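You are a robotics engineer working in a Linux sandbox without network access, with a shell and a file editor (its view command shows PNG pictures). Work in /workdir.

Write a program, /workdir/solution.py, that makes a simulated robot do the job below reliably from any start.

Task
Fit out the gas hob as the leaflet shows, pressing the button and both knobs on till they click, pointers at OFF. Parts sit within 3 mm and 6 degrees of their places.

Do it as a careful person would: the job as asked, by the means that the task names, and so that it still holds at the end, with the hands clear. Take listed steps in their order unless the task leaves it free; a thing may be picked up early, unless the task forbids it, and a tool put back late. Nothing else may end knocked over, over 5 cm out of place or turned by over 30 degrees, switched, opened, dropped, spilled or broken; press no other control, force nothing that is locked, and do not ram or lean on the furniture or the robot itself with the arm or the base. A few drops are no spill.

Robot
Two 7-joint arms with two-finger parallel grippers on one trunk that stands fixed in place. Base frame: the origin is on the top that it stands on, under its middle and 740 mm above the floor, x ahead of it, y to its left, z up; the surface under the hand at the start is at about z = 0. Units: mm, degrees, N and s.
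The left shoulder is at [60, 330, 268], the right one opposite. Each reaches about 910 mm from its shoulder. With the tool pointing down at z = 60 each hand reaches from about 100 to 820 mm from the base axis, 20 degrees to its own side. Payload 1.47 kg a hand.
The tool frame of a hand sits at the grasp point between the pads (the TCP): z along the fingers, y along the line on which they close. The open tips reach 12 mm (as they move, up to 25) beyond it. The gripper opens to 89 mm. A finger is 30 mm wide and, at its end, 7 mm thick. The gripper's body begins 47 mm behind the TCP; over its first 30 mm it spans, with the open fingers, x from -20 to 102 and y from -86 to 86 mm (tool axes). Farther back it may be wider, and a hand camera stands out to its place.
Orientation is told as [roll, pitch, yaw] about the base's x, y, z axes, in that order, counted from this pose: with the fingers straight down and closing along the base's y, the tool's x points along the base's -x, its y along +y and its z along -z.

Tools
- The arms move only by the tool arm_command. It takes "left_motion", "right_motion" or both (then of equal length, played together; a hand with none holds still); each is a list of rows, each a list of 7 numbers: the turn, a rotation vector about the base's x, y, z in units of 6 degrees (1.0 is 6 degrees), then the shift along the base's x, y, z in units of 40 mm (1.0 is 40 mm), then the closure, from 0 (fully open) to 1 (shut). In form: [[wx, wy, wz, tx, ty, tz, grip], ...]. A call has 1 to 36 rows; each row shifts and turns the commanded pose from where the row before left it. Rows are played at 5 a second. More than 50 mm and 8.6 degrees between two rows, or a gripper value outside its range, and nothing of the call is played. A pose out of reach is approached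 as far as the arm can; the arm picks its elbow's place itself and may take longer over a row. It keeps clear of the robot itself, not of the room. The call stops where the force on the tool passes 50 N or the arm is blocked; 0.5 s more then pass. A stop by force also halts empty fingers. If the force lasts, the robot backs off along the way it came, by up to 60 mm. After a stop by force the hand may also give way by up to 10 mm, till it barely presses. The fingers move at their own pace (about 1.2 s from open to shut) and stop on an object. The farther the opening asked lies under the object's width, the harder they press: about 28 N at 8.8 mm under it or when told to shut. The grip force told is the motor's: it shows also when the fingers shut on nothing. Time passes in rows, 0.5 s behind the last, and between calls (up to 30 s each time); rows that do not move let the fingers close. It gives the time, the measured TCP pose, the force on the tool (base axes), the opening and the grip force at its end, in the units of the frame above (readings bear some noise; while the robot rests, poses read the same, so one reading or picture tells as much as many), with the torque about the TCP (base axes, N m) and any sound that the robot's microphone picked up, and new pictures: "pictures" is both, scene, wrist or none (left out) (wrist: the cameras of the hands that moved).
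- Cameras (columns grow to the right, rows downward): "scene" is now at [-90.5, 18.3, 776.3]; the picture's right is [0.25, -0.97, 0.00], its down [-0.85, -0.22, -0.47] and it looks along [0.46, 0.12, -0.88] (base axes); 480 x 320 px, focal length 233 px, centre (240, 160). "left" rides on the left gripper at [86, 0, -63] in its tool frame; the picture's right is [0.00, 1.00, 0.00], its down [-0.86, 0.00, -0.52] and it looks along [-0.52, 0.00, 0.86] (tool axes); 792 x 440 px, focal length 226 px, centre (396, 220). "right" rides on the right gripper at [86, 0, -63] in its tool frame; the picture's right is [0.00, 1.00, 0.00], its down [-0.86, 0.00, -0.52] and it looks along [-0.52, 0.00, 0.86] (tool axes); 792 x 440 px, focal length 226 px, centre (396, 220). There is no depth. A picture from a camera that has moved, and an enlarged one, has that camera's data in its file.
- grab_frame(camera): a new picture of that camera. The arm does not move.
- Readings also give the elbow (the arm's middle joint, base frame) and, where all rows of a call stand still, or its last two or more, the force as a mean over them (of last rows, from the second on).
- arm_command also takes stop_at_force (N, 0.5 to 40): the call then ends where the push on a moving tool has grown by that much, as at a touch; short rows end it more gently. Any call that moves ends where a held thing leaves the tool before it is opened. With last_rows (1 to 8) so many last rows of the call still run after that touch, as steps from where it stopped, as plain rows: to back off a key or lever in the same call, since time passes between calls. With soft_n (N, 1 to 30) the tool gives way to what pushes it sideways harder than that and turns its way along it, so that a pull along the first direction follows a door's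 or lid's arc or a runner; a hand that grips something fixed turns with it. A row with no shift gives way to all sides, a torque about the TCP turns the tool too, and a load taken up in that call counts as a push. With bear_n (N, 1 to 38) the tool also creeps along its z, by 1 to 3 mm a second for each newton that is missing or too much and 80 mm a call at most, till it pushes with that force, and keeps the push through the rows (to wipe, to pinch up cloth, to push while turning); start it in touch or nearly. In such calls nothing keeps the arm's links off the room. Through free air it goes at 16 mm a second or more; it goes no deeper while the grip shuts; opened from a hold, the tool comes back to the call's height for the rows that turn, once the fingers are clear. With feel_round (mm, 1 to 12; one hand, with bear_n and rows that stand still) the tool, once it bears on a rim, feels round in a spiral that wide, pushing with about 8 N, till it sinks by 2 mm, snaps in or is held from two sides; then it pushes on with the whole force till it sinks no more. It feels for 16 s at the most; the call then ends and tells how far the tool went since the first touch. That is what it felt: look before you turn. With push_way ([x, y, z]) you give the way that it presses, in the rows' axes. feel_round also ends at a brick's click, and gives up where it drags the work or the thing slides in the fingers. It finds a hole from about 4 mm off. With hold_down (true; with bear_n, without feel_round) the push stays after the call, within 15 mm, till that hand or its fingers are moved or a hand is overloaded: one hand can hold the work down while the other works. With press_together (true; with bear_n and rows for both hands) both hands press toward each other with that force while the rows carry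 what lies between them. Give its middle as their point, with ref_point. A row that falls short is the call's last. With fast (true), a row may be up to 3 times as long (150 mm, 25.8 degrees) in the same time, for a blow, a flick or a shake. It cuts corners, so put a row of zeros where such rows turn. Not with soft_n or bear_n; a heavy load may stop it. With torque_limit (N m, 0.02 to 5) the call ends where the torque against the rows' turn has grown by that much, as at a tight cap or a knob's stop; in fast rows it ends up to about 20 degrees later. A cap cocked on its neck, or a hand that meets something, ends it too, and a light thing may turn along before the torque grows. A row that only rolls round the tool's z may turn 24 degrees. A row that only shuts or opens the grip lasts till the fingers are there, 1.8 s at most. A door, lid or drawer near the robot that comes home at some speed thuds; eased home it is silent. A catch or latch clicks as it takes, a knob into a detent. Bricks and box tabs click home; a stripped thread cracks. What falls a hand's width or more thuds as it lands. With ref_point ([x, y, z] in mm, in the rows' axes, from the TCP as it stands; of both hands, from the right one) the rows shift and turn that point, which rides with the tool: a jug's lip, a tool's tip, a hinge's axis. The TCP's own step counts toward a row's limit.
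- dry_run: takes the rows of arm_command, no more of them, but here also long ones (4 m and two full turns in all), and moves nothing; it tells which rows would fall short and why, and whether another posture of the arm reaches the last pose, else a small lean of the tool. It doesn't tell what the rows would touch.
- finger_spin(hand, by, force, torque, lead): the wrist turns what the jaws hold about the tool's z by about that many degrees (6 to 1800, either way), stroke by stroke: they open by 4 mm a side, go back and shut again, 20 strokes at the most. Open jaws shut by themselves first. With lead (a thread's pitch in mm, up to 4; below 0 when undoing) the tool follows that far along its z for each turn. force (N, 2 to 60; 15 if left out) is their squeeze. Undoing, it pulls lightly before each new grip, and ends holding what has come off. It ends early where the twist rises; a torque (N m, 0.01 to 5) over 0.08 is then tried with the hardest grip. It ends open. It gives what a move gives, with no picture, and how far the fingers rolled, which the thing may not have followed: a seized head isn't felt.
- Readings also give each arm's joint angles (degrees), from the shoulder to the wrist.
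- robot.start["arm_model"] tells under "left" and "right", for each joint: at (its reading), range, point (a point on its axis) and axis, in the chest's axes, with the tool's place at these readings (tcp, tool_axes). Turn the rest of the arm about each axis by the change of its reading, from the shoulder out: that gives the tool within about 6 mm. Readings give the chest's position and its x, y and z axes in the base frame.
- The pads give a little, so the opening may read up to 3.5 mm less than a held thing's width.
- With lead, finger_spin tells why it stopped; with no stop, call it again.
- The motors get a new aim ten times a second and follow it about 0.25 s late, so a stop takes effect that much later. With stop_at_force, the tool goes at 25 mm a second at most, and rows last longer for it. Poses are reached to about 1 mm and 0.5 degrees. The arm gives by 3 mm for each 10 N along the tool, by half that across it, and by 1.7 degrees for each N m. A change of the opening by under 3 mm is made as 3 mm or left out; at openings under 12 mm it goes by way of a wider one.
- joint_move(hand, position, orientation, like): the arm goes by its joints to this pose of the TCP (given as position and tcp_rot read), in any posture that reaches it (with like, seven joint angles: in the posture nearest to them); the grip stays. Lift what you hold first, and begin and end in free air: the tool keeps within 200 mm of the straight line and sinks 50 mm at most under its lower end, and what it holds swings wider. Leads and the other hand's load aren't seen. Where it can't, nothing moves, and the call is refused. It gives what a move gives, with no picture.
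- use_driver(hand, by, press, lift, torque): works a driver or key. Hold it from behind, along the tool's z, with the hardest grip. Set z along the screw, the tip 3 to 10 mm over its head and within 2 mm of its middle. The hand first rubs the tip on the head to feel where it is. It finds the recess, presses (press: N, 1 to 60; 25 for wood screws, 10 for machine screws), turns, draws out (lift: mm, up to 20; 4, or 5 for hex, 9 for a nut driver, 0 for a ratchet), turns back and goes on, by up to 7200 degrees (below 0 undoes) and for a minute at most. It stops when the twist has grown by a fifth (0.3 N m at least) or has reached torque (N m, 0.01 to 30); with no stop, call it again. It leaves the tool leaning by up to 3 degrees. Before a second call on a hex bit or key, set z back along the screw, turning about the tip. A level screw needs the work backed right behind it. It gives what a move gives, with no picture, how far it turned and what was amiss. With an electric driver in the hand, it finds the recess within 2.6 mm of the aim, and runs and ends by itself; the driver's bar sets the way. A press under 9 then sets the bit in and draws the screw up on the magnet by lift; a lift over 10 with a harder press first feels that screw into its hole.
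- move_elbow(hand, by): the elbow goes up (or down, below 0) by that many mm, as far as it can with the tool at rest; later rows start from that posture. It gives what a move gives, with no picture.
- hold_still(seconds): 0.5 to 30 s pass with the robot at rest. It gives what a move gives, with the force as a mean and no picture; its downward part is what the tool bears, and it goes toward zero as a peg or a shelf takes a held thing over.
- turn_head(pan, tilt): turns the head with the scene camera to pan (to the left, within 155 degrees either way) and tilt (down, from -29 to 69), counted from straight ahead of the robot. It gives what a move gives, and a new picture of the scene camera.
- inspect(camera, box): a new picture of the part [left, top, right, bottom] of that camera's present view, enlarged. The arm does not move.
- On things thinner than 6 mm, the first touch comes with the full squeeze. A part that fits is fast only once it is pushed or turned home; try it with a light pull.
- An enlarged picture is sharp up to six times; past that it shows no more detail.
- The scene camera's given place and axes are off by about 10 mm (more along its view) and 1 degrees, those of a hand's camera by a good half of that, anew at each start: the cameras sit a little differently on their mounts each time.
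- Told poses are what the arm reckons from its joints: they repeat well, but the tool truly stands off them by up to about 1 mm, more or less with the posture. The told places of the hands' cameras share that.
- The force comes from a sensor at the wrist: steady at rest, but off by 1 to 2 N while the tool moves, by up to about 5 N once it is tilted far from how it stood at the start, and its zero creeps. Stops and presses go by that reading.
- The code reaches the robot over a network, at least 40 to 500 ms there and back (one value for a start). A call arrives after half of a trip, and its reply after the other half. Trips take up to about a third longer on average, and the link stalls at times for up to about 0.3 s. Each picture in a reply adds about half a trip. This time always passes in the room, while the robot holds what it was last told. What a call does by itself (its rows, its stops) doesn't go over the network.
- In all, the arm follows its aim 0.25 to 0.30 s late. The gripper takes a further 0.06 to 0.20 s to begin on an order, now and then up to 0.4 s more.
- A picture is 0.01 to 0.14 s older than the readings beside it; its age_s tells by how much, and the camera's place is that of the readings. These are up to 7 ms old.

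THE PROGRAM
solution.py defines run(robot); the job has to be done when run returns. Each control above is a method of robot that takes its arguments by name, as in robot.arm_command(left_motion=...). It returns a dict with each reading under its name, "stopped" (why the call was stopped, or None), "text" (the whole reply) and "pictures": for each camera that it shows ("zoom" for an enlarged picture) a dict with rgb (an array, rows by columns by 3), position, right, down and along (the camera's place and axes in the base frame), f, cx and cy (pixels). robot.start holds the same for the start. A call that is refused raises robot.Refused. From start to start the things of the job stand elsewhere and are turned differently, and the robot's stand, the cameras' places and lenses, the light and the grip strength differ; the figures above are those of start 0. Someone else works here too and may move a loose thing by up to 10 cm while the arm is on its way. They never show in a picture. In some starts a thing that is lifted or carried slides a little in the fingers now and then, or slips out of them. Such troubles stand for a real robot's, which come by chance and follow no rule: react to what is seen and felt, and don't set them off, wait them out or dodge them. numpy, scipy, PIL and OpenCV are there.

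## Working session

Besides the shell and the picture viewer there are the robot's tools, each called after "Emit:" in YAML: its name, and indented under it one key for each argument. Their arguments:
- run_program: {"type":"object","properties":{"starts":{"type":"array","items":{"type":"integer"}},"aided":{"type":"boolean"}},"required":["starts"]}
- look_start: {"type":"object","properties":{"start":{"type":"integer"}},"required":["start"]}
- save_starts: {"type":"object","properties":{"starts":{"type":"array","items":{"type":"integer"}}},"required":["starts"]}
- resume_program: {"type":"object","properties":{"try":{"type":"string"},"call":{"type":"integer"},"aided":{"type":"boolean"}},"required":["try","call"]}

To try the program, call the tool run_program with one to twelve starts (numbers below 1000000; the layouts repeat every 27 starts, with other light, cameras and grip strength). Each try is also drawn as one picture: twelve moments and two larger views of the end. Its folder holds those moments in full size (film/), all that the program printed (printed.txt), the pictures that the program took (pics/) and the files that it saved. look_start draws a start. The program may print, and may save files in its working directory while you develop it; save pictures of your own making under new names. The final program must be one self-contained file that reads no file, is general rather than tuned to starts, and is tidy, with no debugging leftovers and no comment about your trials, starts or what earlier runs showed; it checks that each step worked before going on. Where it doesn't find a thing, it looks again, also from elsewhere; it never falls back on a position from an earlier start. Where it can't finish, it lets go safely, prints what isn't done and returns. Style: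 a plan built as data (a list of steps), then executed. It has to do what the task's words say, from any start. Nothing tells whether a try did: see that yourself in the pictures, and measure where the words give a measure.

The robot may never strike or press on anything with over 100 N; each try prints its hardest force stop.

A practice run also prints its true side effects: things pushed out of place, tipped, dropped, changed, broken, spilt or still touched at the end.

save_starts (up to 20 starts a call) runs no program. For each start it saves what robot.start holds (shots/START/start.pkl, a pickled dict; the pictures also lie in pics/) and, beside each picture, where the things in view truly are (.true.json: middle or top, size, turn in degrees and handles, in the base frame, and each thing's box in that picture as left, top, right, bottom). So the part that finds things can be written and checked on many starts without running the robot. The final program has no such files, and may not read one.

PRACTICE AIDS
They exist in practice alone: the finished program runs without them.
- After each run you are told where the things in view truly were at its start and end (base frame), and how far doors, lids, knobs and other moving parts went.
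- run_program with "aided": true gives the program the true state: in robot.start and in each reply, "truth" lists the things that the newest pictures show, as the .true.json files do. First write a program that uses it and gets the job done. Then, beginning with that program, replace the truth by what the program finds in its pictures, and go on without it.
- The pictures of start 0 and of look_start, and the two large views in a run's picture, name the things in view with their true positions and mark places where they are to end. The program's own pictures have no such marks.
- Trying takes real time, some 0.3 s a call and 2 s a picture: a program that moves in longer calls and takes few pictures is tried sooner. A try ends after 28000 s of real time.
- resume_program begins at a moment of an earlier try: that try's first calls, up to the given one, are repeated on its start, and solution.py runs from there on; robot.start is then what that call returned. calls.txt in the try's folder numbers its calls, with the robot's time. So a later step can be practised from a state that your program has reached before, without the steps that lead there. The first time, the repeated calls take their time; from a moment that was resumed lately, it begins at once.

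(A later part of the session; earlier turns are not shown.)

```bash
cd /workdir && sed -n 1,520p solution.py
```

```text
"""Fit out a gas hob: burner crowns, burner caps, pan supports, knobs and spark button.

The robot surveys the bench with its cameras, calibrates them on the hob, builds the plan as a list
of steps and carries these out one by one, checking each by touch, sound and sight.
Units are mm, degrees and N; a pose is a 4 x 4 matrix in the base frame.
"""
import functools
import itertools
import math
from dataclasses import dataclass, field, replace

import cv2
import numpy as np
from scipy.ndimage import gaussian_filter1d
from scipy.spatial.distance import cdist
from scipy.spatial.transform import Rotation


class Setback(Exception):
    """An action did not work out; its step may be tried again."""


class HobMoved(Setback):
    """The bench has to be surveyed anew."""


class DeadEnd(Exception):
    """The job cannot be finished."""


# ----------------------------------------------------------------------------------------------------
# Geometry

X, Y, Z = range(3)
UP = np.array([0.0, 0.0, 1.0])
TOOL_DOWN = np.diag([-1.0, 1.0, -1.0])
UPRIGHT, ON_ITS_SIDE, UPSIDE_DOWN = 0, 90, 180


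def first(results):
    """The first result that is not None."""
    return next((result for result in results if result is not None), None)


def norm(vectors):
    return np.linalg.norm(vectors, axis=-1)


def unit(vectors):
    return vectors / np.maximum(norm(vectors), 1e-9)[..., None]


def wrap(angle, period=360.0):
    return (angle + period / 2) % period - period / 2


def turn(axis, degrees):
    """Rotation matrices about a coordinate axis, for one angle or many."""
    angle = np.radians(np.asarray(degrees, float))
    i, j = (axis + 1) % 3, (axis + 2) % 3
    rotation = np.zeros(angle.shape + (3, 3))
    rotation[..., axis, axis] = 1
    rotation[..., i, i] = rotation[..., j, j] = np.cos(angle)
    rotation[..., j, i], rotation[..., i, j] = np.sin(angle), -np.sin(angle)
    return rotation


def rotation_by(vector):
    return Rotation.from_rotvec(vector, degrees=True).as_matrix()


def make_pose(position, rotation=np.eye(3)):
    pose = np.eye(4)
    pose[:3, :3], pose[:3, 3] = rotation, position
    return pose


def upright(x, y, z=0.0, yaw=0.0):
    return make_pose([x, y, z], turn(Z, yaw))


def raised(pose, height):
    return make_pose(pose[:3, 3] + height * UP, pose[:3, :3])


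def inverse(pose):
    return np.linalg.inv(pose)


def apply(pose, points):
    return np.asarray(points, float) @ pose[:3, :3].T + pose[:3, 3]


def yaw_of(pose):
    return math.degrees(math.atan2(pose[1, 0], pose[0, 0]))


def tip_of(pose):
    """Which way up a thing lies."""
    return 90 * round(math.degrees(math.acos(np.clip(pose[2, 2], -1, 1))) / 90)


def apart(a, b):
    """Horizontal distance between two poses."""
    return float(norm(a[:2, 3] - b[:2, 3]))


def angle_between(a, b):
    return math.degrees(Rotation.from_matrix(a[:3, :3] @ b[:3, :3].T).magnitude())


def ring(radius, z, count=24):
    angles = np.arange(count) * 2 * np.pi / count
    return np.stack([radius * np.cos(angles), radius * np.sin(angles), np.full(count, float(z))], 1)


def placed(spheres, pose):
    return np.c_[apply(pose, spheres[:, :3]), spheres[:, 3]]


def beads(start, end, radius, count):
    """Spheres (x, y, z, radius) strung along a line."""
    return [(*point, radius) for point in np.linspace(start, end, count)]


# ----------------------------------------------------------------------------------------------------
# The hob, its parts and the plan

@dataclass(frozen=True)
class Kind:
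    """A kind of part. Its frame stands on the middle of its foot."""
    name: str
    colour: str
    radius: float       # of the rim, or half the side of a pan support
    rim: float          # height at which the rim begins
    height: float
    tip_height: float   # of the fingertips above the foot, when it is gripped
    width: float        # between the fingers, when it is gripped
    period: float       # it looks the same after this turn; 0 for any turn

    def middle(self, pose):
        return apply(pose, [0, 0, self.height / 2])

    def lying(self, x=0.0, y=0.0, tip=UPRIGHT, yaw=0.0, floor=0.0):
        """The pose of such a part at rest on a level floor, with its middle over (x, y)."""
        middle = [x, y, floor + (self.radius if tip == ON_ITS_SIDE else self.height / 2)]
        return make_pose(middle, turn(Z, yaw) @ turn(Y, tip)) @ upright(0, 0, -self.height / 2)


LARGE_CROWN = Kind("large burner crown", "light", 30, 9, 20, 10.5, 60, 0)
SMALL_CROWN = Kind("small burner crown", "light", 23, 9, 20, 10.5, 46, 0)
LARGE_CAP = Kind("large burner cap", "dark", 30, 7, 16, 9.0, 60, 0)
SMALL_CAP = Kind("small burner cap", "dark", 23, 7, 16, 9.0, 46, 0)
SUPPORT = Kind("pan support", "dark", 79, 28, 48, 37.5, 8, 90)
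KNOB = Kind("knob", "dark", 18, 0, 24, 8.0, 36, 360)
BUTTON = Kind("spark button", "red", 11, 0, 18, 6.0, 22, 0)
ROUND_KINDS = (LARGE_CROWN, SMALL_CROWN, LARGE_CAP, SMALL_CAP, KNOB, BUTTON)
SUPPORT_LEG = 74.0      # the legs stand this far from the middle along both axes
SUPPORT_HOLD = 42.0     # a pan support is taken by one of its bars, this far from the middle

# The hob's x points to its controls and its y from the spindles to their OFF dots.
PLATE_HALF, PLATE_Z = np.array([229.5, 114.7]), 42.0
BODY_HALF, BODY_Z = PLATE_HALF - 15, 40.0
LARGE_CUP, SMALL_CUP, CUP_Z = (-135.0, 0.0), (42.0, 0.0), 56.0
SPINDLES, BUTTON_STEM = ((183.0, 72.0), (183.0, -2.0)), (183.0, -74.0)
OFF_DOTS = ((183.2, 99.4), (183.2, 25.3))
ELECTRODES = ((42, 32), (53, 31), (-135, 39), (-124, 38))
SOCKETS = ((116, 74), (-32, -74), (-61, 74), (-209, -74))

LEAFLET_HALF, LEAFLET_HEIGHT, LEAFLET_LEAN = np.array([210.0, 96.5]), 268.0, 0.48
END_ROOM = 140.0        # a wall may stand this far beyond either end of the bench


@dataclass(frozen=True)
class Step:
    """Put one part on its seat, given in the hob's frame; some are then pressed on till they click."""
    label: str
    kind: Kind
    seat: tuple
    lead: float             # this far above its seat the part first meets the hob
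    press: bool = False


PLAN = [
    Step("small crown on its cup", SMALL_CROWN, (*SMALL_CUP, 47.0), 9.0),
    Step("large crown on its cup", LARGE_CROWN, (*LARGE_CUP, 47.0), 9.0),
    Step("small cap on its crown", SMALL_CAP, (*SMALL_CUP, 60.0), 7.0),
    Step("large cap on its crown", LARGE_CAP, (*LARGE_CUP, 60.0), 7.0),
    Step("pan support over the small burner", SUPPORT, (*SMALL_CUP, 42.0), 5.0),
    Step("pan support over the large burner", SUPPORT, (*LARGE_CUP, 42.0), 5.0),
    Step("rear knob, pointer at OFF", KNOB, (*SPINDLES[0], 45.0), 11.0, press=True),
    Step("front knob, pointer at OFF", KNOB, (*SPINDLES[1], 45.0), 11.0, press=True),
    Step("spark button", BUTTON, (*BUTTON_STEM, 45.0), 8.5, press=True),
]


# ----------------------------------------------------------------------------------------------------
# What is known of the bench

@dataclass
class Block:
    """An obstacle: an upright box with rounded corners. Its +y face may lean back."""
    pose: np.ndarray
    half: tuple
    rounding: float
    top: float
    bottom: float = -1000.0
    lean: float = 0.0

    def sideways(self, points):
        flat = (points[..., :2] - self.pose[:2, 3]) @ self.pose[:2, :2]
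        outside = np.abs(flat) - self.half
        if self.lean:
            face = (flat[..., 1] - self.half[1] + self.lean * points[..., 2]) / math.hypot(1, self.lean)
            outside[..., 1] = np.maximum(outside[..., 1], face)
        return norm(np.maximum(outside, 0)) + np.minimum(outside.max(-1), 0) - self.rounding

    def distance(self, points):
        beside = self.sideways(points)
        beyond = np.maximum(points[..., 2] - self.top, self.bottom - points[..., 2])
        inside = np.minimum(np.maximum(beside, beyond), 0)
        return np.hypot(np.maximum(beside, 0), np.maximum(beyond, 0)) + inside

    def hides(self, points, eye, margin=3.0):
        """Whether the block, less its rounding, stands between the eye and the points."""
        faces = np.array([[1, 0, 0], [-1, 0, 0], [0, 1, self.lean], [0, -1, 0], [0, 0, 1], [0, 0, -1]])
        limits = np.r_[np.repeat(self.half, 2) + margin, self.top - 1, margin - self.bottom]
        at_points, at_eye = (apply(inverse(self.pose), p) @ faces.T - limits for p in (points, eye))
        crossing = at_points / np.where(at_points == at_eye, 1e-9, at_points - at_eye)
        enters = np.where(at_points > 0, np.where(at_eye > 0, 2, crossing), 0).max(-1)
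        return enters < np.where((at_points <= 0) & (at_eye > 0), crossing, 1).min(-1)


@dataclass(eq=False)
class Part:
    kind: Kind
    pose: np.ndarray
    is_confirmed: bool = False      # by a close look, or by turning up again where it was missed

    @property
    def middle(self):
        return self.kind.middle(self.pose)

    @property
    def lowest(self):
        axis = self.pose[:3, 2]
        return self.middle[2] - abs(axis[2]) * self.kind.height / 2 - norm(axis[:2]) * self.kind.radius

    @property
    def stands_on_bench(self):
        return self.pose[2, 2] > 0.999 and self.pose[2, 3] < 3

    @property
    def block(self):
        kind, (x, y, z) = self.kind, self.middle
        top = 2 * z - self.lowest
        if kind is SUPPORT:
            return Block(upright(x, y, 0, yaw_of(self.pose)), (kind.radius, kind.radius), 0, top)
        return Block(upright(x, y), (0, 0), kind.radius, top)


@dataclass
class Bench:
    top: np.ndarray = None          # pose of the bench top's middle; its y points away from the wall
    top_half: np.ndarray = None
    hob: np.ndarray = None
    leaflet: np.ndarray = None      # its y points out of the printed face
    loose: list = field(default_factory=list)
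    fitted: list = field(default_factory=list)      # the steps whose parts are on their seats
    last_seen: dict = field(default_factory=dict)   # for a kind, where such a part went missing
    fallen: set = field(default_factory=set)        # the kinds of which a missing part may lie any way up

    def inland(self, points):
        """How far the points are inside the edge of the bench top."""
        return (self.top_half - np.abs(apply(inverse(self.top), points)[..., :2])).min(-1)

    def holds(self, points):
        return self.inland(points) > 0

    def floors(self, point, reach):
        """The heights on which a thing can rest near a point: the bench, the plate, a burner."""
        burners = [(self.hob @ upright(*cup), CUP_Z) for cup in (LARGE_CUP, SMALL_CUP)]
        burners += [(part.pose, part.block.top) for part in self.seated() if part.kind is not SUPPORT]
        tops = sorted(top for pose, top in burners if norm(pose[:2, 3] - point[:2]) < 25 + reach)
        beside = self.hob_blocks()[0].sideways(point)
        return [0.0] * int(beside > -reach) + [PLATE_Z] * int(beside < reach) + tops[-1:]

    def seat(self, step):
        return self.hob @ upright(*step.seat)

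    def seated(self):
        return [Part(step.kind, self.seat(step)) for step in self.fitted]

    def covering(self, step):
        """The seated parts that come over a step's seat, the uppermost first."""
        return [Part(later.kind, self.seat(later)) for later in PLAN[:PLAN.index(step):-1]
                if later in self.fitted and later.seat[:2] == step.seat[:2]]

    def astray_on_hob(self):
        """The loose parts that lie on the hob, lean on it or are tucked under its plate."""
        return [part for part in self.loose if self.hob_blocks()[0].sideways(part.middle) < part.kind.radius
                and (part.kind is not SUPPORT or part.block.top > PLATE_Z + 10)]

    def way_out(self, part):
        """The level shift that brings a part out from under the overhang of the hob's plate."""
        plate = self.hob_blocks()[0]
        gap = plate.sideways(part.middle) - part.kind.radius
        is_under = gap < 4 and part.lowest < BODY_Z - 10 and part.kind is not SUPPORT
        shifts = ring(min(12 - gap, 30) * is_under, 0, 72)
        return shifts[np.argmax(plate.sideways(part.middle + shifts))]

    def less(self, *parts):
        """The bench as it will be once those parts are taken up."""
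        def stays(other):
            return not any(part.kind is other.kind and norm((part.middle - other.middle)[:2]) < 0.1 for part in parts)

        return replace(self, loose=list(filter(stays, self.loose)),
                       fitted=[step for step, part in zip(self.fitted, self.seated()) if stays(part)])

    def forget(self, part):
        rest, self.last_seen[part.kind] = self.less(part), upright(*part.middle[:2])
        self.loose, self.fitted = rest.loose, rest.fitted

    def doubt(self, part):
        """The part may have fallen, rolled or tipped over from there."""
        self.forget(part)
        self.fallen.add(part.kind)

    def undo(self, step):
        self.doubt(Part(step.kind, self.seat(step)))

    def still_loose(self, kind):
        """How many parts of a kind have yet to be fitted."""
        return sum(step.kind is kind and step not in self.fitted for step in PLAN)

    def hob_blocks(self):
        return [Block(self.hob, PLATE_HALF, 0, PLATE_Z, BODY_Z), Block(self.hob, BODY_HALF, 0, BODY_Z)]

    def screens(self):
        """The hob and the leaflet, which hide parts of the bench."""
        return self.hob_blocks() + [Block(self.leaflet, LEAFLET_HALF, 0, LEAFLET_HEIGHT, lean=LEAFLET_LEAN)]

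    def obstacles(self, without=None):
        """All that stands on the bench, less the part `without` and what is right under its middle."""
        length, depth = self.top_half
        walls = [Block(self.top @ upright(0, 0, 0, yaw) @ upright(distance + 4000, 0), (4000, 4000), 0, 4000)
                 for yaw, distance in ((-90, depth), (0, length + END_ROOM), (180, length + END_ROOM))]
        if self.hob is None or self.leaflet is None:
            return walls + [Block(self.top, (4000, 4000), 0, LEAFLET_HEIGHT)]
        posts = [(LARGE_CUP, 32, CUP_Z), (SMALL_CUP, 25, CUP_Z), (BUTTON_STEM, 4, 54)]
        posts += [(xy, 3, 57) for xy in SPINDLES] + [(xy, 3.5, 66) for xy in ELECTRODES]
        posts += [(xy, 9, 47) for xy in SOCKETS]
        blocks = [Block(self.hob @ upright(*xy), (0, 0), radius, top) for xy, radius, top in posts]
        blocks += [part.block for part in self.loose + self.seated()]
        if without is not None:
            own = without.block
            blocks = [block for block in blocks if apart(block.pose, own.pose) > 6 or block.top > own.top + 5]
        return walls + self.screens() + blocks

    def carrying_height(self):
        """Height of a carried part's foot: enough to pass over the hob and all that is on it."""
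        return max([66.0] + [step.seat[2] + step.kind.height for step in self.fitted]) + 22


# ----------------------------------------------------------------------------------------------------
# The robot's shape and kinematics

FULL_OPENING = 88.7
JOINT_AXES = (Z, Y, Z, Y, Z, Y, Z)

# Spheres (x, y, z, radius) that cover the right arm's links; the left arm is its mirror image.
LINK_SPHERES = (
    [(0, 0, -70, 48), (0, -8, 0, 52)],
    [(0, 72, -10, 54), (0, 72, 45, 54), (0, 72, 100, 52), (0, 10, 105, 48), (0, 0, 160, 45)],
    [(0, 0, 215, 45), (15, 0, 260, 46), (52, 30, 293, 45), (52, -25, 293, 45)],
    [(0, -75, 0, 45), (-35, -80, 45, 40), (-75, -70, 95, 42), (-77, 0, 100, 46), (-77, 0, 160, 45),
     (-77, 0, 215, 45)],
    [(0, -45, -85, 35), (0, -75, -45, 30), (0, -60, 0, 42)],
    [(0, 25, 0, 48), (0, -20, 0, 45), (-70, 0, -5, 52), (-76, 0, 55, 42)],
)
COLUMN_SPHERES = [(0, 0, -255, 60), (0, 0, -200, 50), (0, 0, -140, 48), (-80, 0, -235, 28)]
MAST_SPHERES = [(0, 0, 25, 58), (0, 0, 70, 58), (40, 0, 105, 28), (-50, 0, 100, 45), (-135, 0, 800, 80),
                *beads((-15, 0, 130), (-160, 0, 720), 34, 14)]


def tip_reach(opening):
    """How far the fingertips reach beyond the TCP."""
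    return math.sqrt(55 ** 2 - (opening / 2 - 9) ** 2) - 30.04


def hand_spheres(opening):
    tip, half = tip_reach(opening), opening / 2
    spheres = [(0, 0, -150, 42), (0, -14, -115, 40), (0, 14, -115, 40), (-42, 0, -118, 20),
               (-42, 0, -95, 19), (90, 0, -73, 21), (68, 0, -92, 12), (50, 0, -103, 12)]
    spheres += beads((0, -30, -70), (0, 30, -70), 27, 3)
    for side in (1, -1):
        spheres += [(0, side * (half + 8), tip - 55, 15), (0, side * (half + 28), tip - 72, 15),
                    (0, side * (half + 14), tip - 88, 14)]
        spheres += beads((0, side * (half + 7), tip - 16), (0, side * (half + 7), tip - 40), 9, 3)
        for x in (-11, 0, 11):
            spheres += beads((x, side * (half + 3.5), tip - 4), (x, side * (half + 3.5), tip - 40), 4.2, 4)
    return np.array(spheres, float)


def part_spheres(kind):
    """Spheres that cover a part, in its own frame."""
    if kind is not SUPPORT:
        points = np.vstack([ring(kind.radius - 8, kind.height / 2, 8), [0, 0, kind.height / 2]])
        return np.c_[points, np.full(len(points), kind.height / 2)]
    side = np.array(beads((SUPPORT_LEG, -SUPPORT_LEG, 36), (SUPPORT_LEG, 50, 36), 10, 6)
                    + [(SUPPORT_LEG, SUPPORT_LEG, 6, 6)])
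    return np.vstack([placed(side, upright(0, 0, 0, yaw)) for yaw in range(0, 360, 90)])


def bar_spheres():
    """Spheres that closely cover a pan support's bars, to tell what these hide."""
    side = np.array(beads((SUPPORT_LEG, -SUPPORT_LEG, 33), (SUPPORT_LEG, 68, 33), 6, 24)
                    + beads((29, 0, 44), (SUPPORT_LEG, 0, 44), 5, 9))
    return np.vstack([placed(side, upright(0, 0, 0, yaw)) for yaw in range(0, 360, 90)])


class Arm:
    """Kinematics of one arm, read from the robot's own model. Postures come in arrays, one a row."""

    def __init__(self, start, side):
        model = start["arm_model"][side]
        self.mirror = np.array([1, 1 if side == "right" else -1, 1, 1])
        self.low, self.high = np.array(model["range"], float).T
        self.signs, points = np.ones(7), []
        rotation, shift = np.eye(3), np.array(start["chest position"], float)
        for joint, (point, axis) in enumerate(zip(np.array(model["point"]), np.array(model["axis"]))):
            points.append(rotation @ point + shift)
            self.signs[joint] = np.sign((rotation @ axis)[JOINT_AXES[joint]])
            back = rotation_by(-model["at"][joint] * unit(axis))
            rotation, shift = rotation @ back, rotation @ (point - back @ point) + shift
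        in_plane = np.array([1.0, 0.0, 1.0])
        self.shoulder = points[0]
        self.upper, self.fore = (points[3] - points[0]) * in_plane, (points[4] - points[3]) * in_plane
        self.hand = (rotation @ model["tcp"] + shift - points[4]) * in_plane
        self.mount = np.round(rotation @ np.array(model["tool_axes"]).T)
        self.column = np.array(COLUMN_SPHERES, float) + [*self.shoulder, 0]

    def frames(self, postures):
        """Rotations and origins of the seven links; the last one is the tool."""
        angles = np.atleast_2d(postures) * self.signs
        rotations = list(itertools.accumulate(
            (turn(axis, angles[:, joint]) for joint, axis in enumerate(JOINT_AXES)), np.matmul))
        rotations[6] = rotations[6] @ self.mount
        shoulder = np.tile(self.shoulder, (len(angles), 1))
        elbow = shoulder + rotations[2] @ self.upper
        wrist = elbow + rotations[3] @ self.fore
        return rotations, [shoulder] * 3 + [elbow, wrist, wrist, wrist + rotations[5] @ self.hand]

    def tool_points(self, postures):
        return self.frames(postures)[1][6]

    def tool_pose(self, posture):
        rotations, origins = self.frames(posture)
        return make_pose(origins[6][0], rotations[6][0])

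    def spheres(self, postures, on_tool):
        """Centres and radii of the spheres on the links and the tool, and the link of each."""
        groups = [np.array(group, float) * self.mirror for group in LINK_SPHERES] + [on_tool]
        centres = [origin[:, None] + group[:, :3] @ rotation.transpose(0, 2, 1)
                   for group, rotation, origin in zip(groups, *self.frames(postures))]
        links = np.repeat(np.arange(7), [len(group) for group in groups])
        return np.concatenate(centres, 1), np.vstack(groups)[:, 3], links

    def slack(self, postures):
        """Degrees left to the nearest joint limit."""
        return np.minimum(postures - self.low, self.high - postures).min(-1)

    def awkwardness(self, postures):
        """A cost that favours postures in one upright plane, well inside the limits and not stretched."""
        twists = np.abs(postures[:, [2, 4]])
        return (0.2 * twists.sum(1) + 0.4 * np.minimum(twists, 180 - twists).sum(1)
                + 0.05 * np.abs(postures[:, 6]) + 3 * np.maximum(15 - self.slack(postures), 0)
                + 2 * np.maximum(45 - postures[:, 3], 0) + 2 * np.maximum(twists[:, 0] - 90, 0))

    def solve(self, pose, swivel_step=15.0):
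        """Postures that reach a tool pose, for each way in which the wrist can swivel round the tool."""
        position, rotation = pose[:3, 3], pose[:3, :3]
        along, outward = rotation[:, 2], (position - self.shoulder) * [1, 1, 0]
        radial = unit(np.cross(along, np.cross(outward, UP)))
        swivel = np.radians(np.arange(-180, 180, swivel_step))[:, None]
        x6 = np.cos(swivel) * radial + np.sin(swivel) * np.cross(along, radial)
        y6 = np.cross(along, x6)
        link6 = np.stack([x6, y6, np.tile(along, (len(x6), 1))], -1)
        to_wrist = position - link6 @ self.hand - self.shoulder
        way, upper, fore = unit(to_wrist), norm(self.upper), norm(self.fore)
        offset = math.atan2(self.upper[0], self.upper[2]) - math.atan2(self.fore[0], self.fore[2])
        with np.errstate(invalid="ignore", divide="ignore"):
            q4 = np.arccos((norm(to_wrist) ** 2 - upper ** 2 - fore ** 2) / (2 * upper * fore)) + offset
            unbend = turn(Y, -np.degrees(q4))
            local = unit(unbend @ self.upper + self.fore)
            share = (way * y6).sum(1)
            across = y6 - share[:, None] * way
            cosine = local[:, 2] * share / (local[:, 0] * norm(across))
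            sine, across = np.sqrt(1 - cosine ** 2), unit(across)
        postures = []
        for elbow, flip in itertools.product((1, -1), repeat=2):
            side = cosine[:, None] * across + elbow * sine[:, None] * np.cross(way, across)
            x4, z4 = local[:, :1] * way + local[:, 2:] * side, local[:, 2:] * way - local[:, :1] * side
            link4 = np.stack([x4, np.cross(z4, x4), z4], -1)
            link3, wrist = link4 @ unbend, link4.transpose(0, 2, 1) @ link6
            roll = link6.transpose(0, 2, 1) @ rotation @ self.mount.T
            postures.append(np.stack([
                np.arctan2(flip * link3[:, 1, 2], flip * link3[:, 0, 2]),
                flip * np.arccos(np.clip(link3[:, 2, 2], -1, 1)),
                np.arctan2(flip * link3[:, 2, 1], -flip * link3[:, 2, 0]), q4,
                np.arctan2(-wrist[:, 0, 1], wrist[:, 1, 1]), np.arctan2(-wrist[:, 2, 0], wrist[:, 2, 2]),
                np.arctan2(roll[:, 1, 0], roll[:, 0, 0])], 1))
        postures = np.degrees(np.concatenate(postures)) * self.signs
        postures = postures[np.isfinite(postures).all(1)]
        return postures[self.slack(postures) > 3]

    def shifted(self, postures, shift, steps=5):
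        """Postures along a straight shift of the tool with the least joint motion: (steps + 1, n, 7)."""
        trail = [np.atleast_2d(postures)]
        rotations, origins = self.frames(postures)
```

View /workdir/runs/060_start114/film.png

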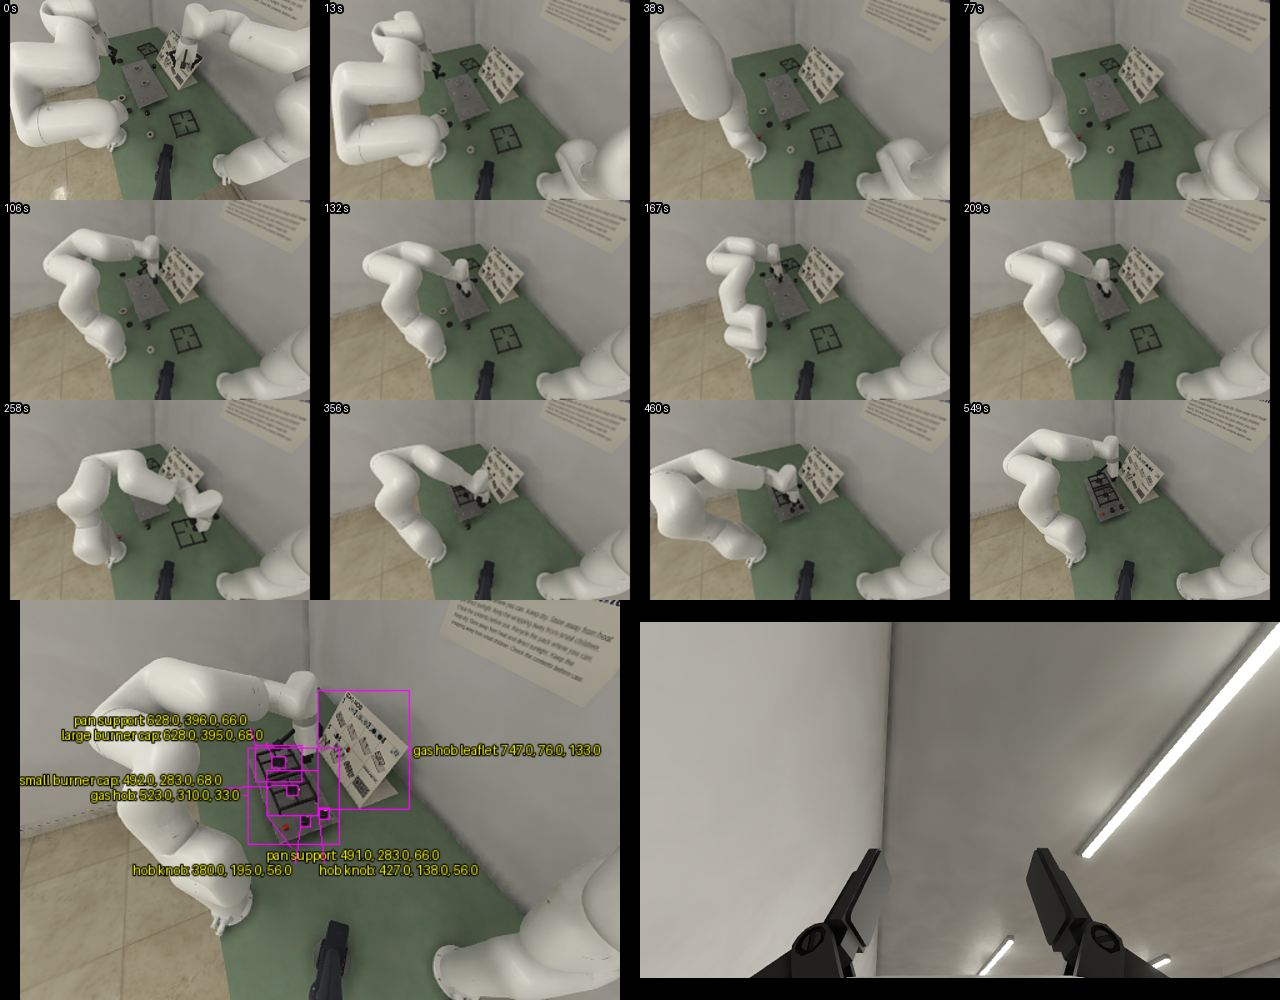

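Emit:
run_program:
  starts: [122,123,124,125,126,127,128,129,130,131,132,134]

```text
start 122: the program ran to its end; ended at 476 s after 335 calls; force stops 0; side effects: none; picture: runs/061_start122/film.png
truly, at the start (base frame, mm): gas hob middle [294.0, 253.0, 33.0], turned -85.0 degrees; large burner crown middle [98.0, 540.0, 10.0], turned -78.0 degrees; large burner cap middle [133.0, 664.0, 8.0], turned 104.0 degrees; pan support middle [308.0, 588.0, 24.0], turned -85.0 degrees; small burner crown middle [93.0, -195.0, 10.0], turned 97.0 degrees; small burner cap middle [80.0, 103.0, 8.0], turned -80.0 degrees; pan support middle [418.0, -136.0, 24.0], turned 42.0 degrees; hob knob middle [335.0, 732.0, 12.0], turned 36.0 degrees; hob knob middle [98.0, -41.0, 12.0], turned -55.0 degrees; spark button middle [264.0, -53.0, 9.0], turned -71.0 degrees; gas hob leaflet middle [546.0, 257.0, 133.0], turned -84.0 degrees
truly, at the end (base frame, mm): gas hob middle [294.0, 253.0, 33.0], turned -85.0 degrees; large burner crown middle [282.0, 387.0, 57.0], turned -99.0 degrees; large burner cap middle [282.0, 387.0, 68.0], turned 49.0 degrees; pan support middle [282.0, 387.0, 66.0], turned -85.0 degrees; small burner crown middle [298.0, 212.0, 57.0], turned 50.0 degrees; small burner cap middle [299.0, 211.0, 68.0], turned -134.0 degrees; pan support middle [298.0, 211.0, 66.0], turned -175.0 degrees; hob knob middle [383.0, 77.0, 56.0], turned -84.0 degrees; hob knob middle [309.0, 70.0, 56.0], turned -85.0 degrees; spark button middle [237.0, 64.0, 53.0], turned -67.0 degrees; gas hob leaflet middle [546.0, 257.0, 133.0], turned -84.0 degrees
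The hob is fitted out.

start 123: the program ran to its end; ended at 699 s after 416 calls; force stops 0; side effects: none; picture: runs/061_start123/film.png
truly, at the start (base frame, mm): gas hob middle [287.0, 181.0, 33.0], turned -86.0 degrees; large burner crown middle [199.0, 456.0, 10.0], turned -168.0 degrees; large burner cap middle [190.0, 562.0, 8.0], turned 97.0 degrees; pan support middle [543.0, 550.0, 24.0], turned -36.0 degrees; small burner crown middle [130.0, -44.0, 10.0], turned -170.0 degrees; small burner cap middle [139.0, -179.0, 8.0], turned 36.0 degrees; pan support middle [440.0, -227.0, 24.0], turned -139.0 degrees; hob knob middle [451.0, 186.0, 12.0], turned 84.0 degrees; hob knob middle [219.0, -98.0, 12.0], turned -78.0 degrees; spark button middle [280.0, -213.0, 9.0], turned -36.0 degrees; gas hob leaflet middle [597.0, 148.0, 133.0], turned -88.0 degrees
truly, at the end (base frame, mm): gas hob middle [287.0, 181.0, 33.0], turned -86.0 degrees; large burner crown middle [280.0, 315.0, 57.0], turned -146.0 degrees; large burner cap middle [280.0, 316.0, 68.0], turned 41.0 degrees; pan support middle [290.0, 138.0, 66.0], turned -176.0 degrees; small burner crown middle [290.0, 139.0, 57.0], turned -146.0 degrees; small burner cap middle [290.0, 139.0, 68.0], turned 84.0 degrees; pan support middle [278.0, 315.0, 66.0], turned -87.0 degrees; hob knob middle [296.0, -2.0, 56.0], turned -88.0 degrees; hob knob middle [370.0, 3.0, 56.0], turned -87.0 degrees; spark button middle [224.0, -7.0, 53.0], turned -2.0 degrees; gas hob leaflet middle [597.0, 148.0, 133.0], turned -88.0 degrees
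large crown on its cup: the large burner crown slipped out of the fingers
pan support over the large burner: the pan support slipped out of the fingers
rear knob, pointer at OFF: the knob is turned on its seat
The hob is fitted out.

start 124: the program ran to its end; ended at 560 s after 383 calls; force stops 0; side effects: none; picture: runs/061_start124/film.png
truly, at the start (base frame, mm): gas hob middle [484.0, 257.0, 33.0], turned -140.0 degrees; large burner crown middle [469.0, 555.0, 10.0], turned 7.0 degrees; large burner cap middle [772.0, 498.0, 8.0], turned 85.0 degrees; pan support middle [878.0, 315.0, 24.0], turned -140.0 degrees; small burner crown middle [286.0, 359.0, 10.0], turned -50.0 degrees; small burner cap middle [61.0, 225.0, 8.0], turned -169.0 degrees; pan support middle [316.0, -137.0, 24.0], turned -82.0 degrees; hob knob middle [633.0, 560.0, 12.0], turned 147.0 degrees; hob knob middle [251.0, 69.0, 12.0], turned -163.0 degrees; spark button middle [107.0, 88.0, 9.0], turned -159.0 degrees; gas hob leaflet middle [658.0, 18.0, 133.0], turned -131.0 degrees
truly, at the end (base frame, mm): gas hob middle [484.0, 257.0, 33.0], turned -140.0 degrees; large burner crown middle [587.0, 345.0, 57.0], turned -49.0 degrees; large burner cap middle [587.0, 345.0, 68.0], turned 54.0 degrees; pan support middle [586.0, 345.0, 66.0], turned -49.0 degrees; small burner crown middle [452.0, 230.0, 57.0], turned -95.0 degrees; small burner cap middle [452.0, 231.0, 68.0], turned 6.0 degrees; pan support middle [452.0, 230.0, 66.0], turned 41.0 degrees; hob knob middle [343.0, 140.0, 56.0], turned -140.0 degrees; hob knob middle [391.0, 84.0, 56.0], turned -140.0 degrees; spark button middle [296.0, 195.0, 53.0], turned 175.0 degrees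; gas hob leaflet middle [658.0, 18.0, 133.0], turned -131.0 degrees
The hob is fitted out.

start 125: the program ran to its end; ended at 514 s after 355 calls; force stops 0; side effects: none; picture: runs/061_start125/film.png
truly, at the start (base frame, mm): gas hob middle [413.0, 267.0, 33.0], turned -138.0 degrees; large burner crown middle [595.0, 613.0, 10.0], turned -159.0 degrees; large burner cap middle [712.0, 627.0, 8.0], turned 69.0 degrees; pan support middle [838.0, 307.0, 24.0], turned -78.0 degrees; small burner crown middle [470.0, 112.0, 10.0], turned -54.0 degrees; small burner cap middle [101.0, 183.0, 8.0], turned -18.0 degrees; pan support middle [264.0, -114.0, 24.0], turned 12.0 degrees; hob knob middle [373.0, 471.0, 12.0], turned 97.0 degrees; hob knob middle [184.0, 53.0, 12.0], turned 12.0 degrees; spark button middle [45.0, 126.0, 9.0], turned -161.0 degrees; gas hob leaflet middle [621.0, 21.0, 133.0], turned -130.0 degrees
truly, at the end (base frame, mm): gas hob middle [413.0, 267.0, 33.0], turned -138.0 degrees; large burner crown middle [513.0, 357.0, 57.0], turned 143.0 degrees; large burner cap middle [513.0, 357.0, 68.0], turned 7.0 degrees; pan support middle [513.0, 357.0, 66.0], turned 133.0 degrees; small burner crown middle [382.0, 239.0, 57.0], turned -48.0 degrees; small burner cap middle [382.0, 239.0, 68.0], turned 23.0 degrees; pan support middle [383.0, 239.0, 66.0], turned 42.0 degrees; hob knob middle [276.0, 145.0, 56.0], turned -136.0 degrees; hob knob middle [326.0, 90.0, 56.0], turned -138.0 degrees; spark button middle [228.0, 198.0, 53.0], turned 173.0 degrees; gas hob leaflet middle [621.0, 21.0, 133.0], turned -130.0 degrees
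small crown on its cup: the small burner crown is no longer where it was
The hob is fitted out.

start 126: the program ran to its end; ended at 475 s after 336 calls; force stops 0; side effects: none; picture: runs/061_start126/film.png
truly, at the start (base frame, mm): gas hob middle [330.0, 271.0, 33.0], turned -94.0 degrees; large burner crown middle [505.0, 355.0, 10.0], turned 96.0 degrees; large burner cap middle [109.0, 648.0, 8.0], turned 10.0 degrees; pan support middle [409.0, 644.0, 24.0], turned 84.0 degrees; small burner crown middle [117.0, 194.0, 10.0], turned 20.0 degrees; small burner cap middle [205.0, -84.0, 8.0], turned 47.0 degrees; pan support middle [506.0, -97.0, 24.0], turned 11.0 degrees; hob knob middle [175.0, 456.0, 12.0], turned -157.0 degrees; hob knob middle [160.0, 1.0, 12.0], turned -129.0 degrees; spark button middle [368.0, -157.0, 9.0], turned -122.0 degrees; gas hob leaflet middle [678.0, 285.0, 133.0], turned -95.0 degrees
truly, at the end (base frame, mm): gas hob middle [330.0, 271.0, 33.0], turned -94.0 degrees; large burner crown middle [342.0, 406.0, 57.0], turned 116.0 degrees; large burner cap middle [341.0, 406.0, 68.0], turned -54.0 degrees; pan support middle [328.0, 229.0, 66.0], turned -4.0 degrees; small burner crown middle [328.0, 230.0, 57.0], turned -35.0 degrees; small burner cap middle [328.0, 229.0, 68.0], turned 102.0 degrees; pan support middle [341.0, 405.0, 66.0], turned 176.0 degrees; hob knob middle [314.0, 89.0, 56.0], turned -94.0 degrees; hob knob middle [388.0, 83.0, 56.0], turned -94.0 degrees; spark button middle [242.0, 94.0, 53.0], turned -111.0 degrees; gas hob leaflet middle [678.0, 285.0, 133.0], turned -95.0 degrees
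The hob is fitted out.

start 127: the program ran to its end; ended at 2030 s after 893 calls; force stops 0; side effects: none; picture: runs/061_start127/film.png
truly, at the start (base frame, mm): gas hob middle [379.0, 338.0, 33.0], turned 132.0 degrees; large burner crown middle [537.0, 701.0, 10.0], turned -102.0 degrees; large burner cap middle [640.0, 449.0, 8.0], turned 126.0 degrees; pan support middle [835.0, 439.0, 24.0], turned -134.0 degrees; small burner crown middle [167.0, 53.0, 10.0], turned 23.0 degrees; small burner cap middle [134.0, 240.0, 8.0], turned 59.0 degrees; pan support middle [289.0, -74.0, 24.0], turned 93.0 degrees; hob knob middle [526.0, 483.0, 12.0], turned 72.0 degrees; hob knob middle [176.0, 170.0, 12.0], turned 14.0 degrees; spark button middle [35.0, 175.0, 9.0], turned 140.0 degrees; gas hob leaflet middle [678.0, 103.0, 133.0], turned -146.0 degrees
truly, at the end (base frame, mm): gas hob middle [379.0, 338.0, 33.0], turned 132.0 degrees; large burner crown middle [471.0, 239.0, 57.0], turned -137.0 degrees; large burner cap middle [471.0, 238.0, 68.0], turned 138.0 degrees; pan support middle [471.0, 238.0, 66.0], turned -47.0 degrees; small burner cap middle [353.0, 369.0, 68.0], turned -167.0 degrees; pan support middle [351.0, 369.0, 66.0], turned 132.0 degrees; hob knob middle [203.0, 425.0, 56.0], turned 134.0 degrees; hob knob middle [257.0, 474.0, 56.0], turned 132.0 degrees
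no small burner crown is in sight and in reach
Not done: small crown on its cup; large crown on its cup; small cap on its crown; large cap on its crown; rear knob, pointer at OFF

start 128: the program ran to its end; ended at 538 s after 327 calls; force stops 0; side effects: none; picture: runs/061_start128/film.png
truly, at the start (base frame, mm): gas hob middle [332.0, 266.0, 33.0], turned -99.0 degrees; large burner crown middle [279.0, 730.0, 10.0], turned 89.0 degrees; large burner cap middle [80.0, 557.0, 8.0], turned -132.0 degrees; pan support middle [458.0, 641.0, 24.0], turned 70.0 degrees; small burner crown middle [176.0, -111.0, 10.0], turned -95.0 degrees; small burner cap middle [53.0, 200.0, 8.0], turned 75.0 degrees; pan support middle [418.0, -134.0, 24.0], turned -93.0 degrees; hob knob middle [528.0, 458.0, 12.0], turned -54.0 degrees; hob knob middle [257.0, -13.0, 12.0], turned -11.0 degrees; spark button middle [211.0, -173.0, 9.0], turned 39.0 degrees; gas hob leaflet middle [650.0, 186.0, 133.0], turned -94.0 degrees
truly, at the end (base frame, mm): gas hob middle [333.0, 266.0, 33.0], turned -99.0 degrees; large burner cap middle [355.0, 399.0, 68.0], turned 158.0 degrees; pan support middle [326.0, 224.0, 66.0], turned -100.0 degrees; small burner cap middle [325.0, 224.0, 68.0], turned 36.0 degrees; pan support middle [356.0, 398.0, 66.0], turned -9.0 degrees; hob knob middle [300.0, 85.0, 56.0], turned -100.0 degrees; hob knob middle [373.0, 73.0, 56.0], turned -99.0 degrees; spark button middle [229.0, 97.0, 53.0], turned 60.0 degrees; gas hob leaflet middle [650.0, 186.0, 133.0], turned -94.0 degrees
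The hob is fitted out.

start 129: the program ran to its end; ended at 592 s after 359 calls; force stops 0; side effects: none; picture: runs/061_start129/film.png
truly, at the start (base frame, mm): gas hob middle [431.0, -316.0, 33.0], turned 60.0 degrees; large burner crown middle [103.0, -190.0, 10.0], turned -65.0 degrees; large burner cap middle [351.0, -74.0, 8.0], turned 127.0 degrees; pan support middle [301.0, 163.0, 24.0], turned -40.0 degrees; small burner crown middle [727.0, -504.0, 10.0], turned 58.0 degrees; small burner cap middle [482.0, -636.0, 8.0], turned -178.0 degrees; pan support middle [820.0, -374.0, 24.0], turned -122.0 degrees; hob knob middle [237.0, -171.0, 12.0], turned 114.0 degrees; hob knob middle [660.0, -435.0, 12.0], turned -169.0 degrees; spark button middle [580.0, -543.0, 9.0], turned 53.0 degrees; gas hob leaflet middle [686.0, -22.0, 133.0], turned -45.0 degrees
truly, at the end (base frame, mm): gas hob middle [431.0, -316.0, 33.0], turned 60.0 degrees; large burner crown middle [364.0, -432.0, 57.0], turned -165.0 degrees; large burner cap middle [364.0, -433.0, 68.0], turned 68.0 degrees; pan support middle [452.0, -279.0, 66.0], turned -30.0 degrees; small burner crown middle [453.0, -279.0, 57.0], turned 15.0 degrees; small burner cap middle [452.0, -279.0, 68.0], turned -149.0 degrees; pan support middle [365.0, -433.0, 66.0], turned 151.0 degrees; hob knob middle [524.0, -158.0, 56.0], turned 60.0 degrees; hob knob middle [460.0, -121.0, 56.0], turned 60.0 degrees; spark button middle [587.0, -194.0, 53.0], turned 84.0 degrees; gas hob leaflet middle [686.0, -22.0, 133.0], turned -45.0 degrees
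rear knob, pointer at OFF: the knob is turned on its seat
The hob is fitted out.

start 130: the program ran to its end; ended at 723 s after 415 calls; force stops 0; side effects: none; picture: runs/061_start130/film.png
truly, at the start (base frame, mm): gas hob middle [311.0, 232.0, 33.0], turned -83.0 degrees; large burner crown middle [65.0, 218.0, 10.0], turned -128.0 degrees; large burner cap middle [197.0, 635.0, 8.0], turned -114.0 degrees; pan support middle [385.0, 634.0, 24.0], turned 55.0 degrees; small burner crown middle [139.0, -193.0, 10.0], turned 151.0 degrees; small burner cap middle [323.0, -146.0, 8.0], turned 59.0 degrees; pan support middle [558.0, -102.0, 24.0], turned -170.0 degrees; hob knob middle [462.0, 389.0, 12.0], turned -143.0 degrees; hob knob middle [299.0, -52.0, 12.0], turned 58.0 degrees; spark button middle [209.0, -176.0, 9.0], turned -117.0 degrees; gas hob leaflet middle [632.0, 266.0, 133.0], turned -88.0 degrees
truly, at the end (base frame, mm): gas hob middle [311.0, 232.0, 33.0], turned -83.0 degrees; large burner crown middle [296.0, 366.0, 57.0], turned 126.0 degrees; large burner cap middle [296.0, 366.0, 68.0], turned -167.0 degrees; pan support middle [316.0, 190.0, 66.0], turned -84.0 degrees; small burner crown middle [316.0, 190.0, 57.0], turned -158.0 degrees; small burner cap middle [316.0, 189.0, 68.0], turned 96.0 degrees; pan support middle [295.0, 365.0, 66.0], turned 97.0 degrees; hob knob middle [330.0, 50.0, 56.0], turned -83.0 degrees; hob knob middle [403.0, 58.0, 56.0], turned -82.0 degrees; spark button middle [258.0, 41.0, 53.0], turned -95.0 degrees; gas hob leaflet middle [632.0, 266.0, 133.0], turned -88.0 degrees
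large crown on its cup: the large burner crown is no longer where it was
rear knob, pointer at OFF: the knob is turned on its seat
spark button: the spark button is no longer where it was
The hob is fitted out.

start 131: the program ran to its end; ended at 535 s after 362 calls; force stops 0; side effects: none; picture: runs/061_start131/film.png
truly, at the start (base frame, mm): gas hob middle [305.0, 191.0, 33.0], turned -94.0 degrees; large burner crown middle [184.0, 642.0, 10.0], turned 178.0 degrees; large burner cap middle [237.0, 506.0, 8.0], turned 47.0 degrees; pan support middle [491.0, 595.0, 24.0], turned 98.0 degrees; small burner crown middle [84.0, 182.0, 10.0], turned -42.0 degrees; small burner cap middle [412.0, -207.0, 8.0], turned -17.0 degrees; pan support middle [576.0, -135.0, 24.0], turned -12.0 degrees; hob knob middle [506.0, 398.0, 12.0], turned 111.0 degrees; hob knob middle [195.0, -90.0, 12.0], turned 15.0 degrees; spark button middle [345.0, -207.0, 9.0], turned -145.0 degrees; gas hob leaflet middle [663.0, 180.0, 133.0], turned -91.0 degrees
truly, at the end (base frame, mm): gas hob middle [305.0, 191.0, 33.0], turned -94.0 degrees; large burner cap middle [314.0, 326.0, 68.0], turned -2.0 degrees; pan support middle [302.0, 149.0, 66.0], turned -4.0 degrees; small burner cap middle [302.0, 149.0, 68.0], turned 7.0 degrees; pan support middle [313.0, 325.0, 66.0], turned 86.0 degrees; hob knob middle [291.0, 8.0, 56.0], turned -93.0 degrees; hob knob middle [365.0, 4.0, 56.0], turned -93.0 degrees; spark button middle [219.0, 13.0, 53.0], turned -146.0 degrees; gas hob leaflet middle [663.0, 180.0, 133.0], turned -91.0 degrees
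small cap on its crown: the small burner cap is no longer where it was
The hob is fitted out.

start 132: the program ran to its end; ended at 624 s after 399 calls; force stops 0; side effects: none; picture: runs/061_start132/film.png
truly, at the start (base frame, mm): gas hob middle [467.0, 236.0, 33.0], turned -129.0 degrees; large burner crown middle [711.0, 487.0, 10.0], turned -158.0 degrees; large burner cap middle [555.0, 621.0, 8.0], turned 127.0 degrees; pan support middle [865.0, 395.0, 24.0], turned -114.0 degrees; small burner crown middle [249.0, 370.0, 10.0], turned -34.0 degrees; small burner cap middle [240.0, 274.0, 8.0], turned -124.0 degrees; pan support middle [313.0, -139.0, 24.0], turned 171.0 degrees; hob knob middle [638.0, 641.0, 12.0], turned 110.0 degrees; hob knob middle [130.0, 173.0, 12.0], turned -143.0 degrees; spark button middle [255.0, 32.0, 9.0], turned -116.0 degrees; gas hob leaflet middle [676.0, 45.0, 133.0], turned -136.0 degrees
truly, at the end (base frame, mm): gas hob middle [467.0, 236.0, 33.0], turned -129.0 degrees; large burner crown middle [554.0, 340.0, 57.0], turned 171.0 degrees; large burner cap middle [555.0, 340.0, 68.0], turned 74.0 degrees; pan support middle [552.0, 341.0, 66.0], turned 141.0 degrees; small burner cap middle [440.0, 204.0, 68.0], turned -133.0 degrees; pan support middle [441.0, 203.0, 66.0], turned -129.0 degrees; hob knob middle [349.0, 96.0, 56.0], turned -129.0 degrees; hob knob middle [406.0, 49.0, 56.0], turned -129.0 degrees; spark button middle [293.0, 141.0, 53.0], turned -95.0 degrees; gas hob leaflet middle [676.0, 45.0, 133.0], turned -136.0 degrees
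large crown on its cup: the large burner crown is no longer where it was
small cap on its crown: the small burner cap is no longer where it was
small cap on its crown: the small burner cap is no longer where it was
The hob is fitted out.

start 134: the program ran to its end; ended at 677 s after 374 calls; force stops 0; side effects: none; picture: runs/061_start134/film.png
truly, at the start (base frame, mm): gas hob middle [386.0, 393.0, 33.0], turned 126.0 degrees; large burner crown middle [747.0, 680.0, 10.0], turned 88.0 degrees; large burner cap middle [556.0, 661.0, 8.0], turned -120.0 degrees; pan support middle [866.0, 364.0, 24.0], turned -74.0 degrees; small burner crown middle [218.0, 142.0, 10.0], turned -108.0 degrees; small burner cap middle [77.0, 96.0, 8.0], turned -25.0 degrees; pan support middle [243.0, -29.0, 24.0], turned -146.0 degrees; hob knob middle [691.0, 484.0, 12.0], turned -74.0 degrees; hob knob middle [233.0, 251.0, 12.0], turned -35.0 degrees; gas hob leaflet middle [609.0, -27.0, 133.0], turned -140.0 degrees
truly, at the end (base frame, mm): gas hob middle [386.0, 393.0, 33.0], turned 126.0 degrees; large burner crown middle [466.0, 285.0, 57.0], turned 51.0 degrees; large burner cap middle [466.0, 285.0, 68.0], turned -158.0 degrees; pan support middle [466.0, 284.0, 66.0], turned 126.0 degrees; small burner cap middle [362.0, 429.0, 68.0], turned -18.0 degrees; pan support middle [361.0, 427.0, 66.0], turned -54.0 degrees; hob knob middle [280.0, 542.0, 56.0], turned 127.0 degrees; spark button middle [338.0, 585.0, 53.0], turned -102.0 degrees; gas hob leaflet middle [609.0, -27.0, 133.0], turned -140.0 degrees
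The hob is fitted out.
```

View /workdir/runs/061_start127/film.png

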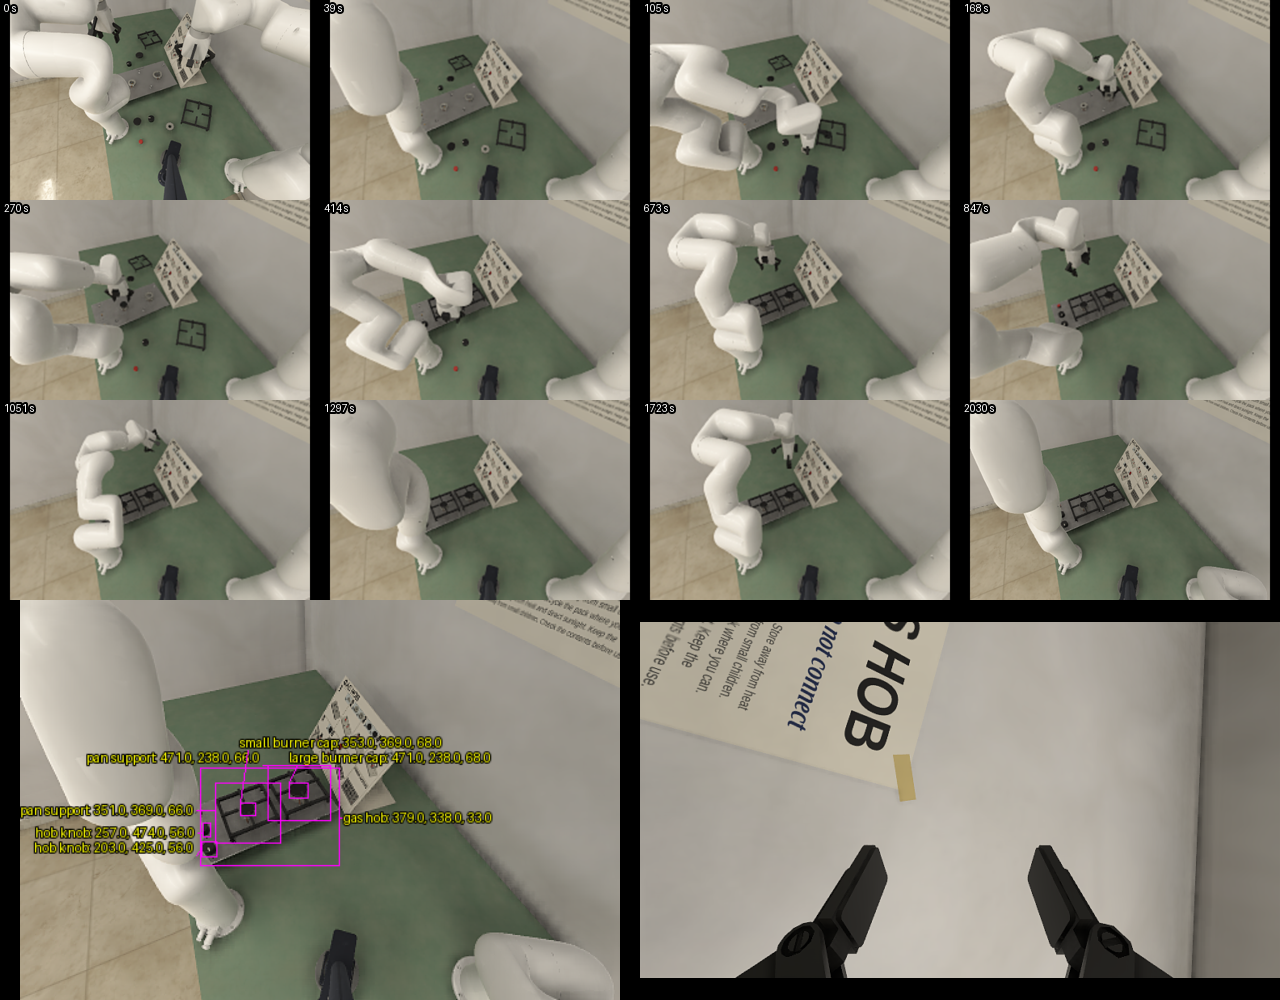

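```bash
cd /workdir; cat runs/061_start127/printed.txt; wc -l runs/061_start127/calls.txt; ls runs/061_start127/pics | wc -l; ls src; sed -n 1,5p runs/061_start127/calls.txt | cut -c1-300
```

```text
no small burner crown is in sight and in reach
Not done: small crown on its cup; large crown on its cup; small cap on its crown; large cap on its crown; rear knob, pointer at OFF
893 runs/061_start127/calls.txt
516
a_base.py
b_arm.py
c_choose.py
d_hand.py
dev_blind.py
dev_dry.py
dev_flip.py
dev_log.py
dev_press.py
dev_res.py
dev_room.py
dev_scatter.py
dev_stop.py
dev_surv.py
dev_tuck.py
dev_wedge.py
e_view.py
f_find.py
g_eyes.py
h_work.py
1 2.4 s turn_head
2 5.6 s turn_head
3 7.6 s turn_head
4 10.9 s joint_move
5 13.1 s joint_move
```

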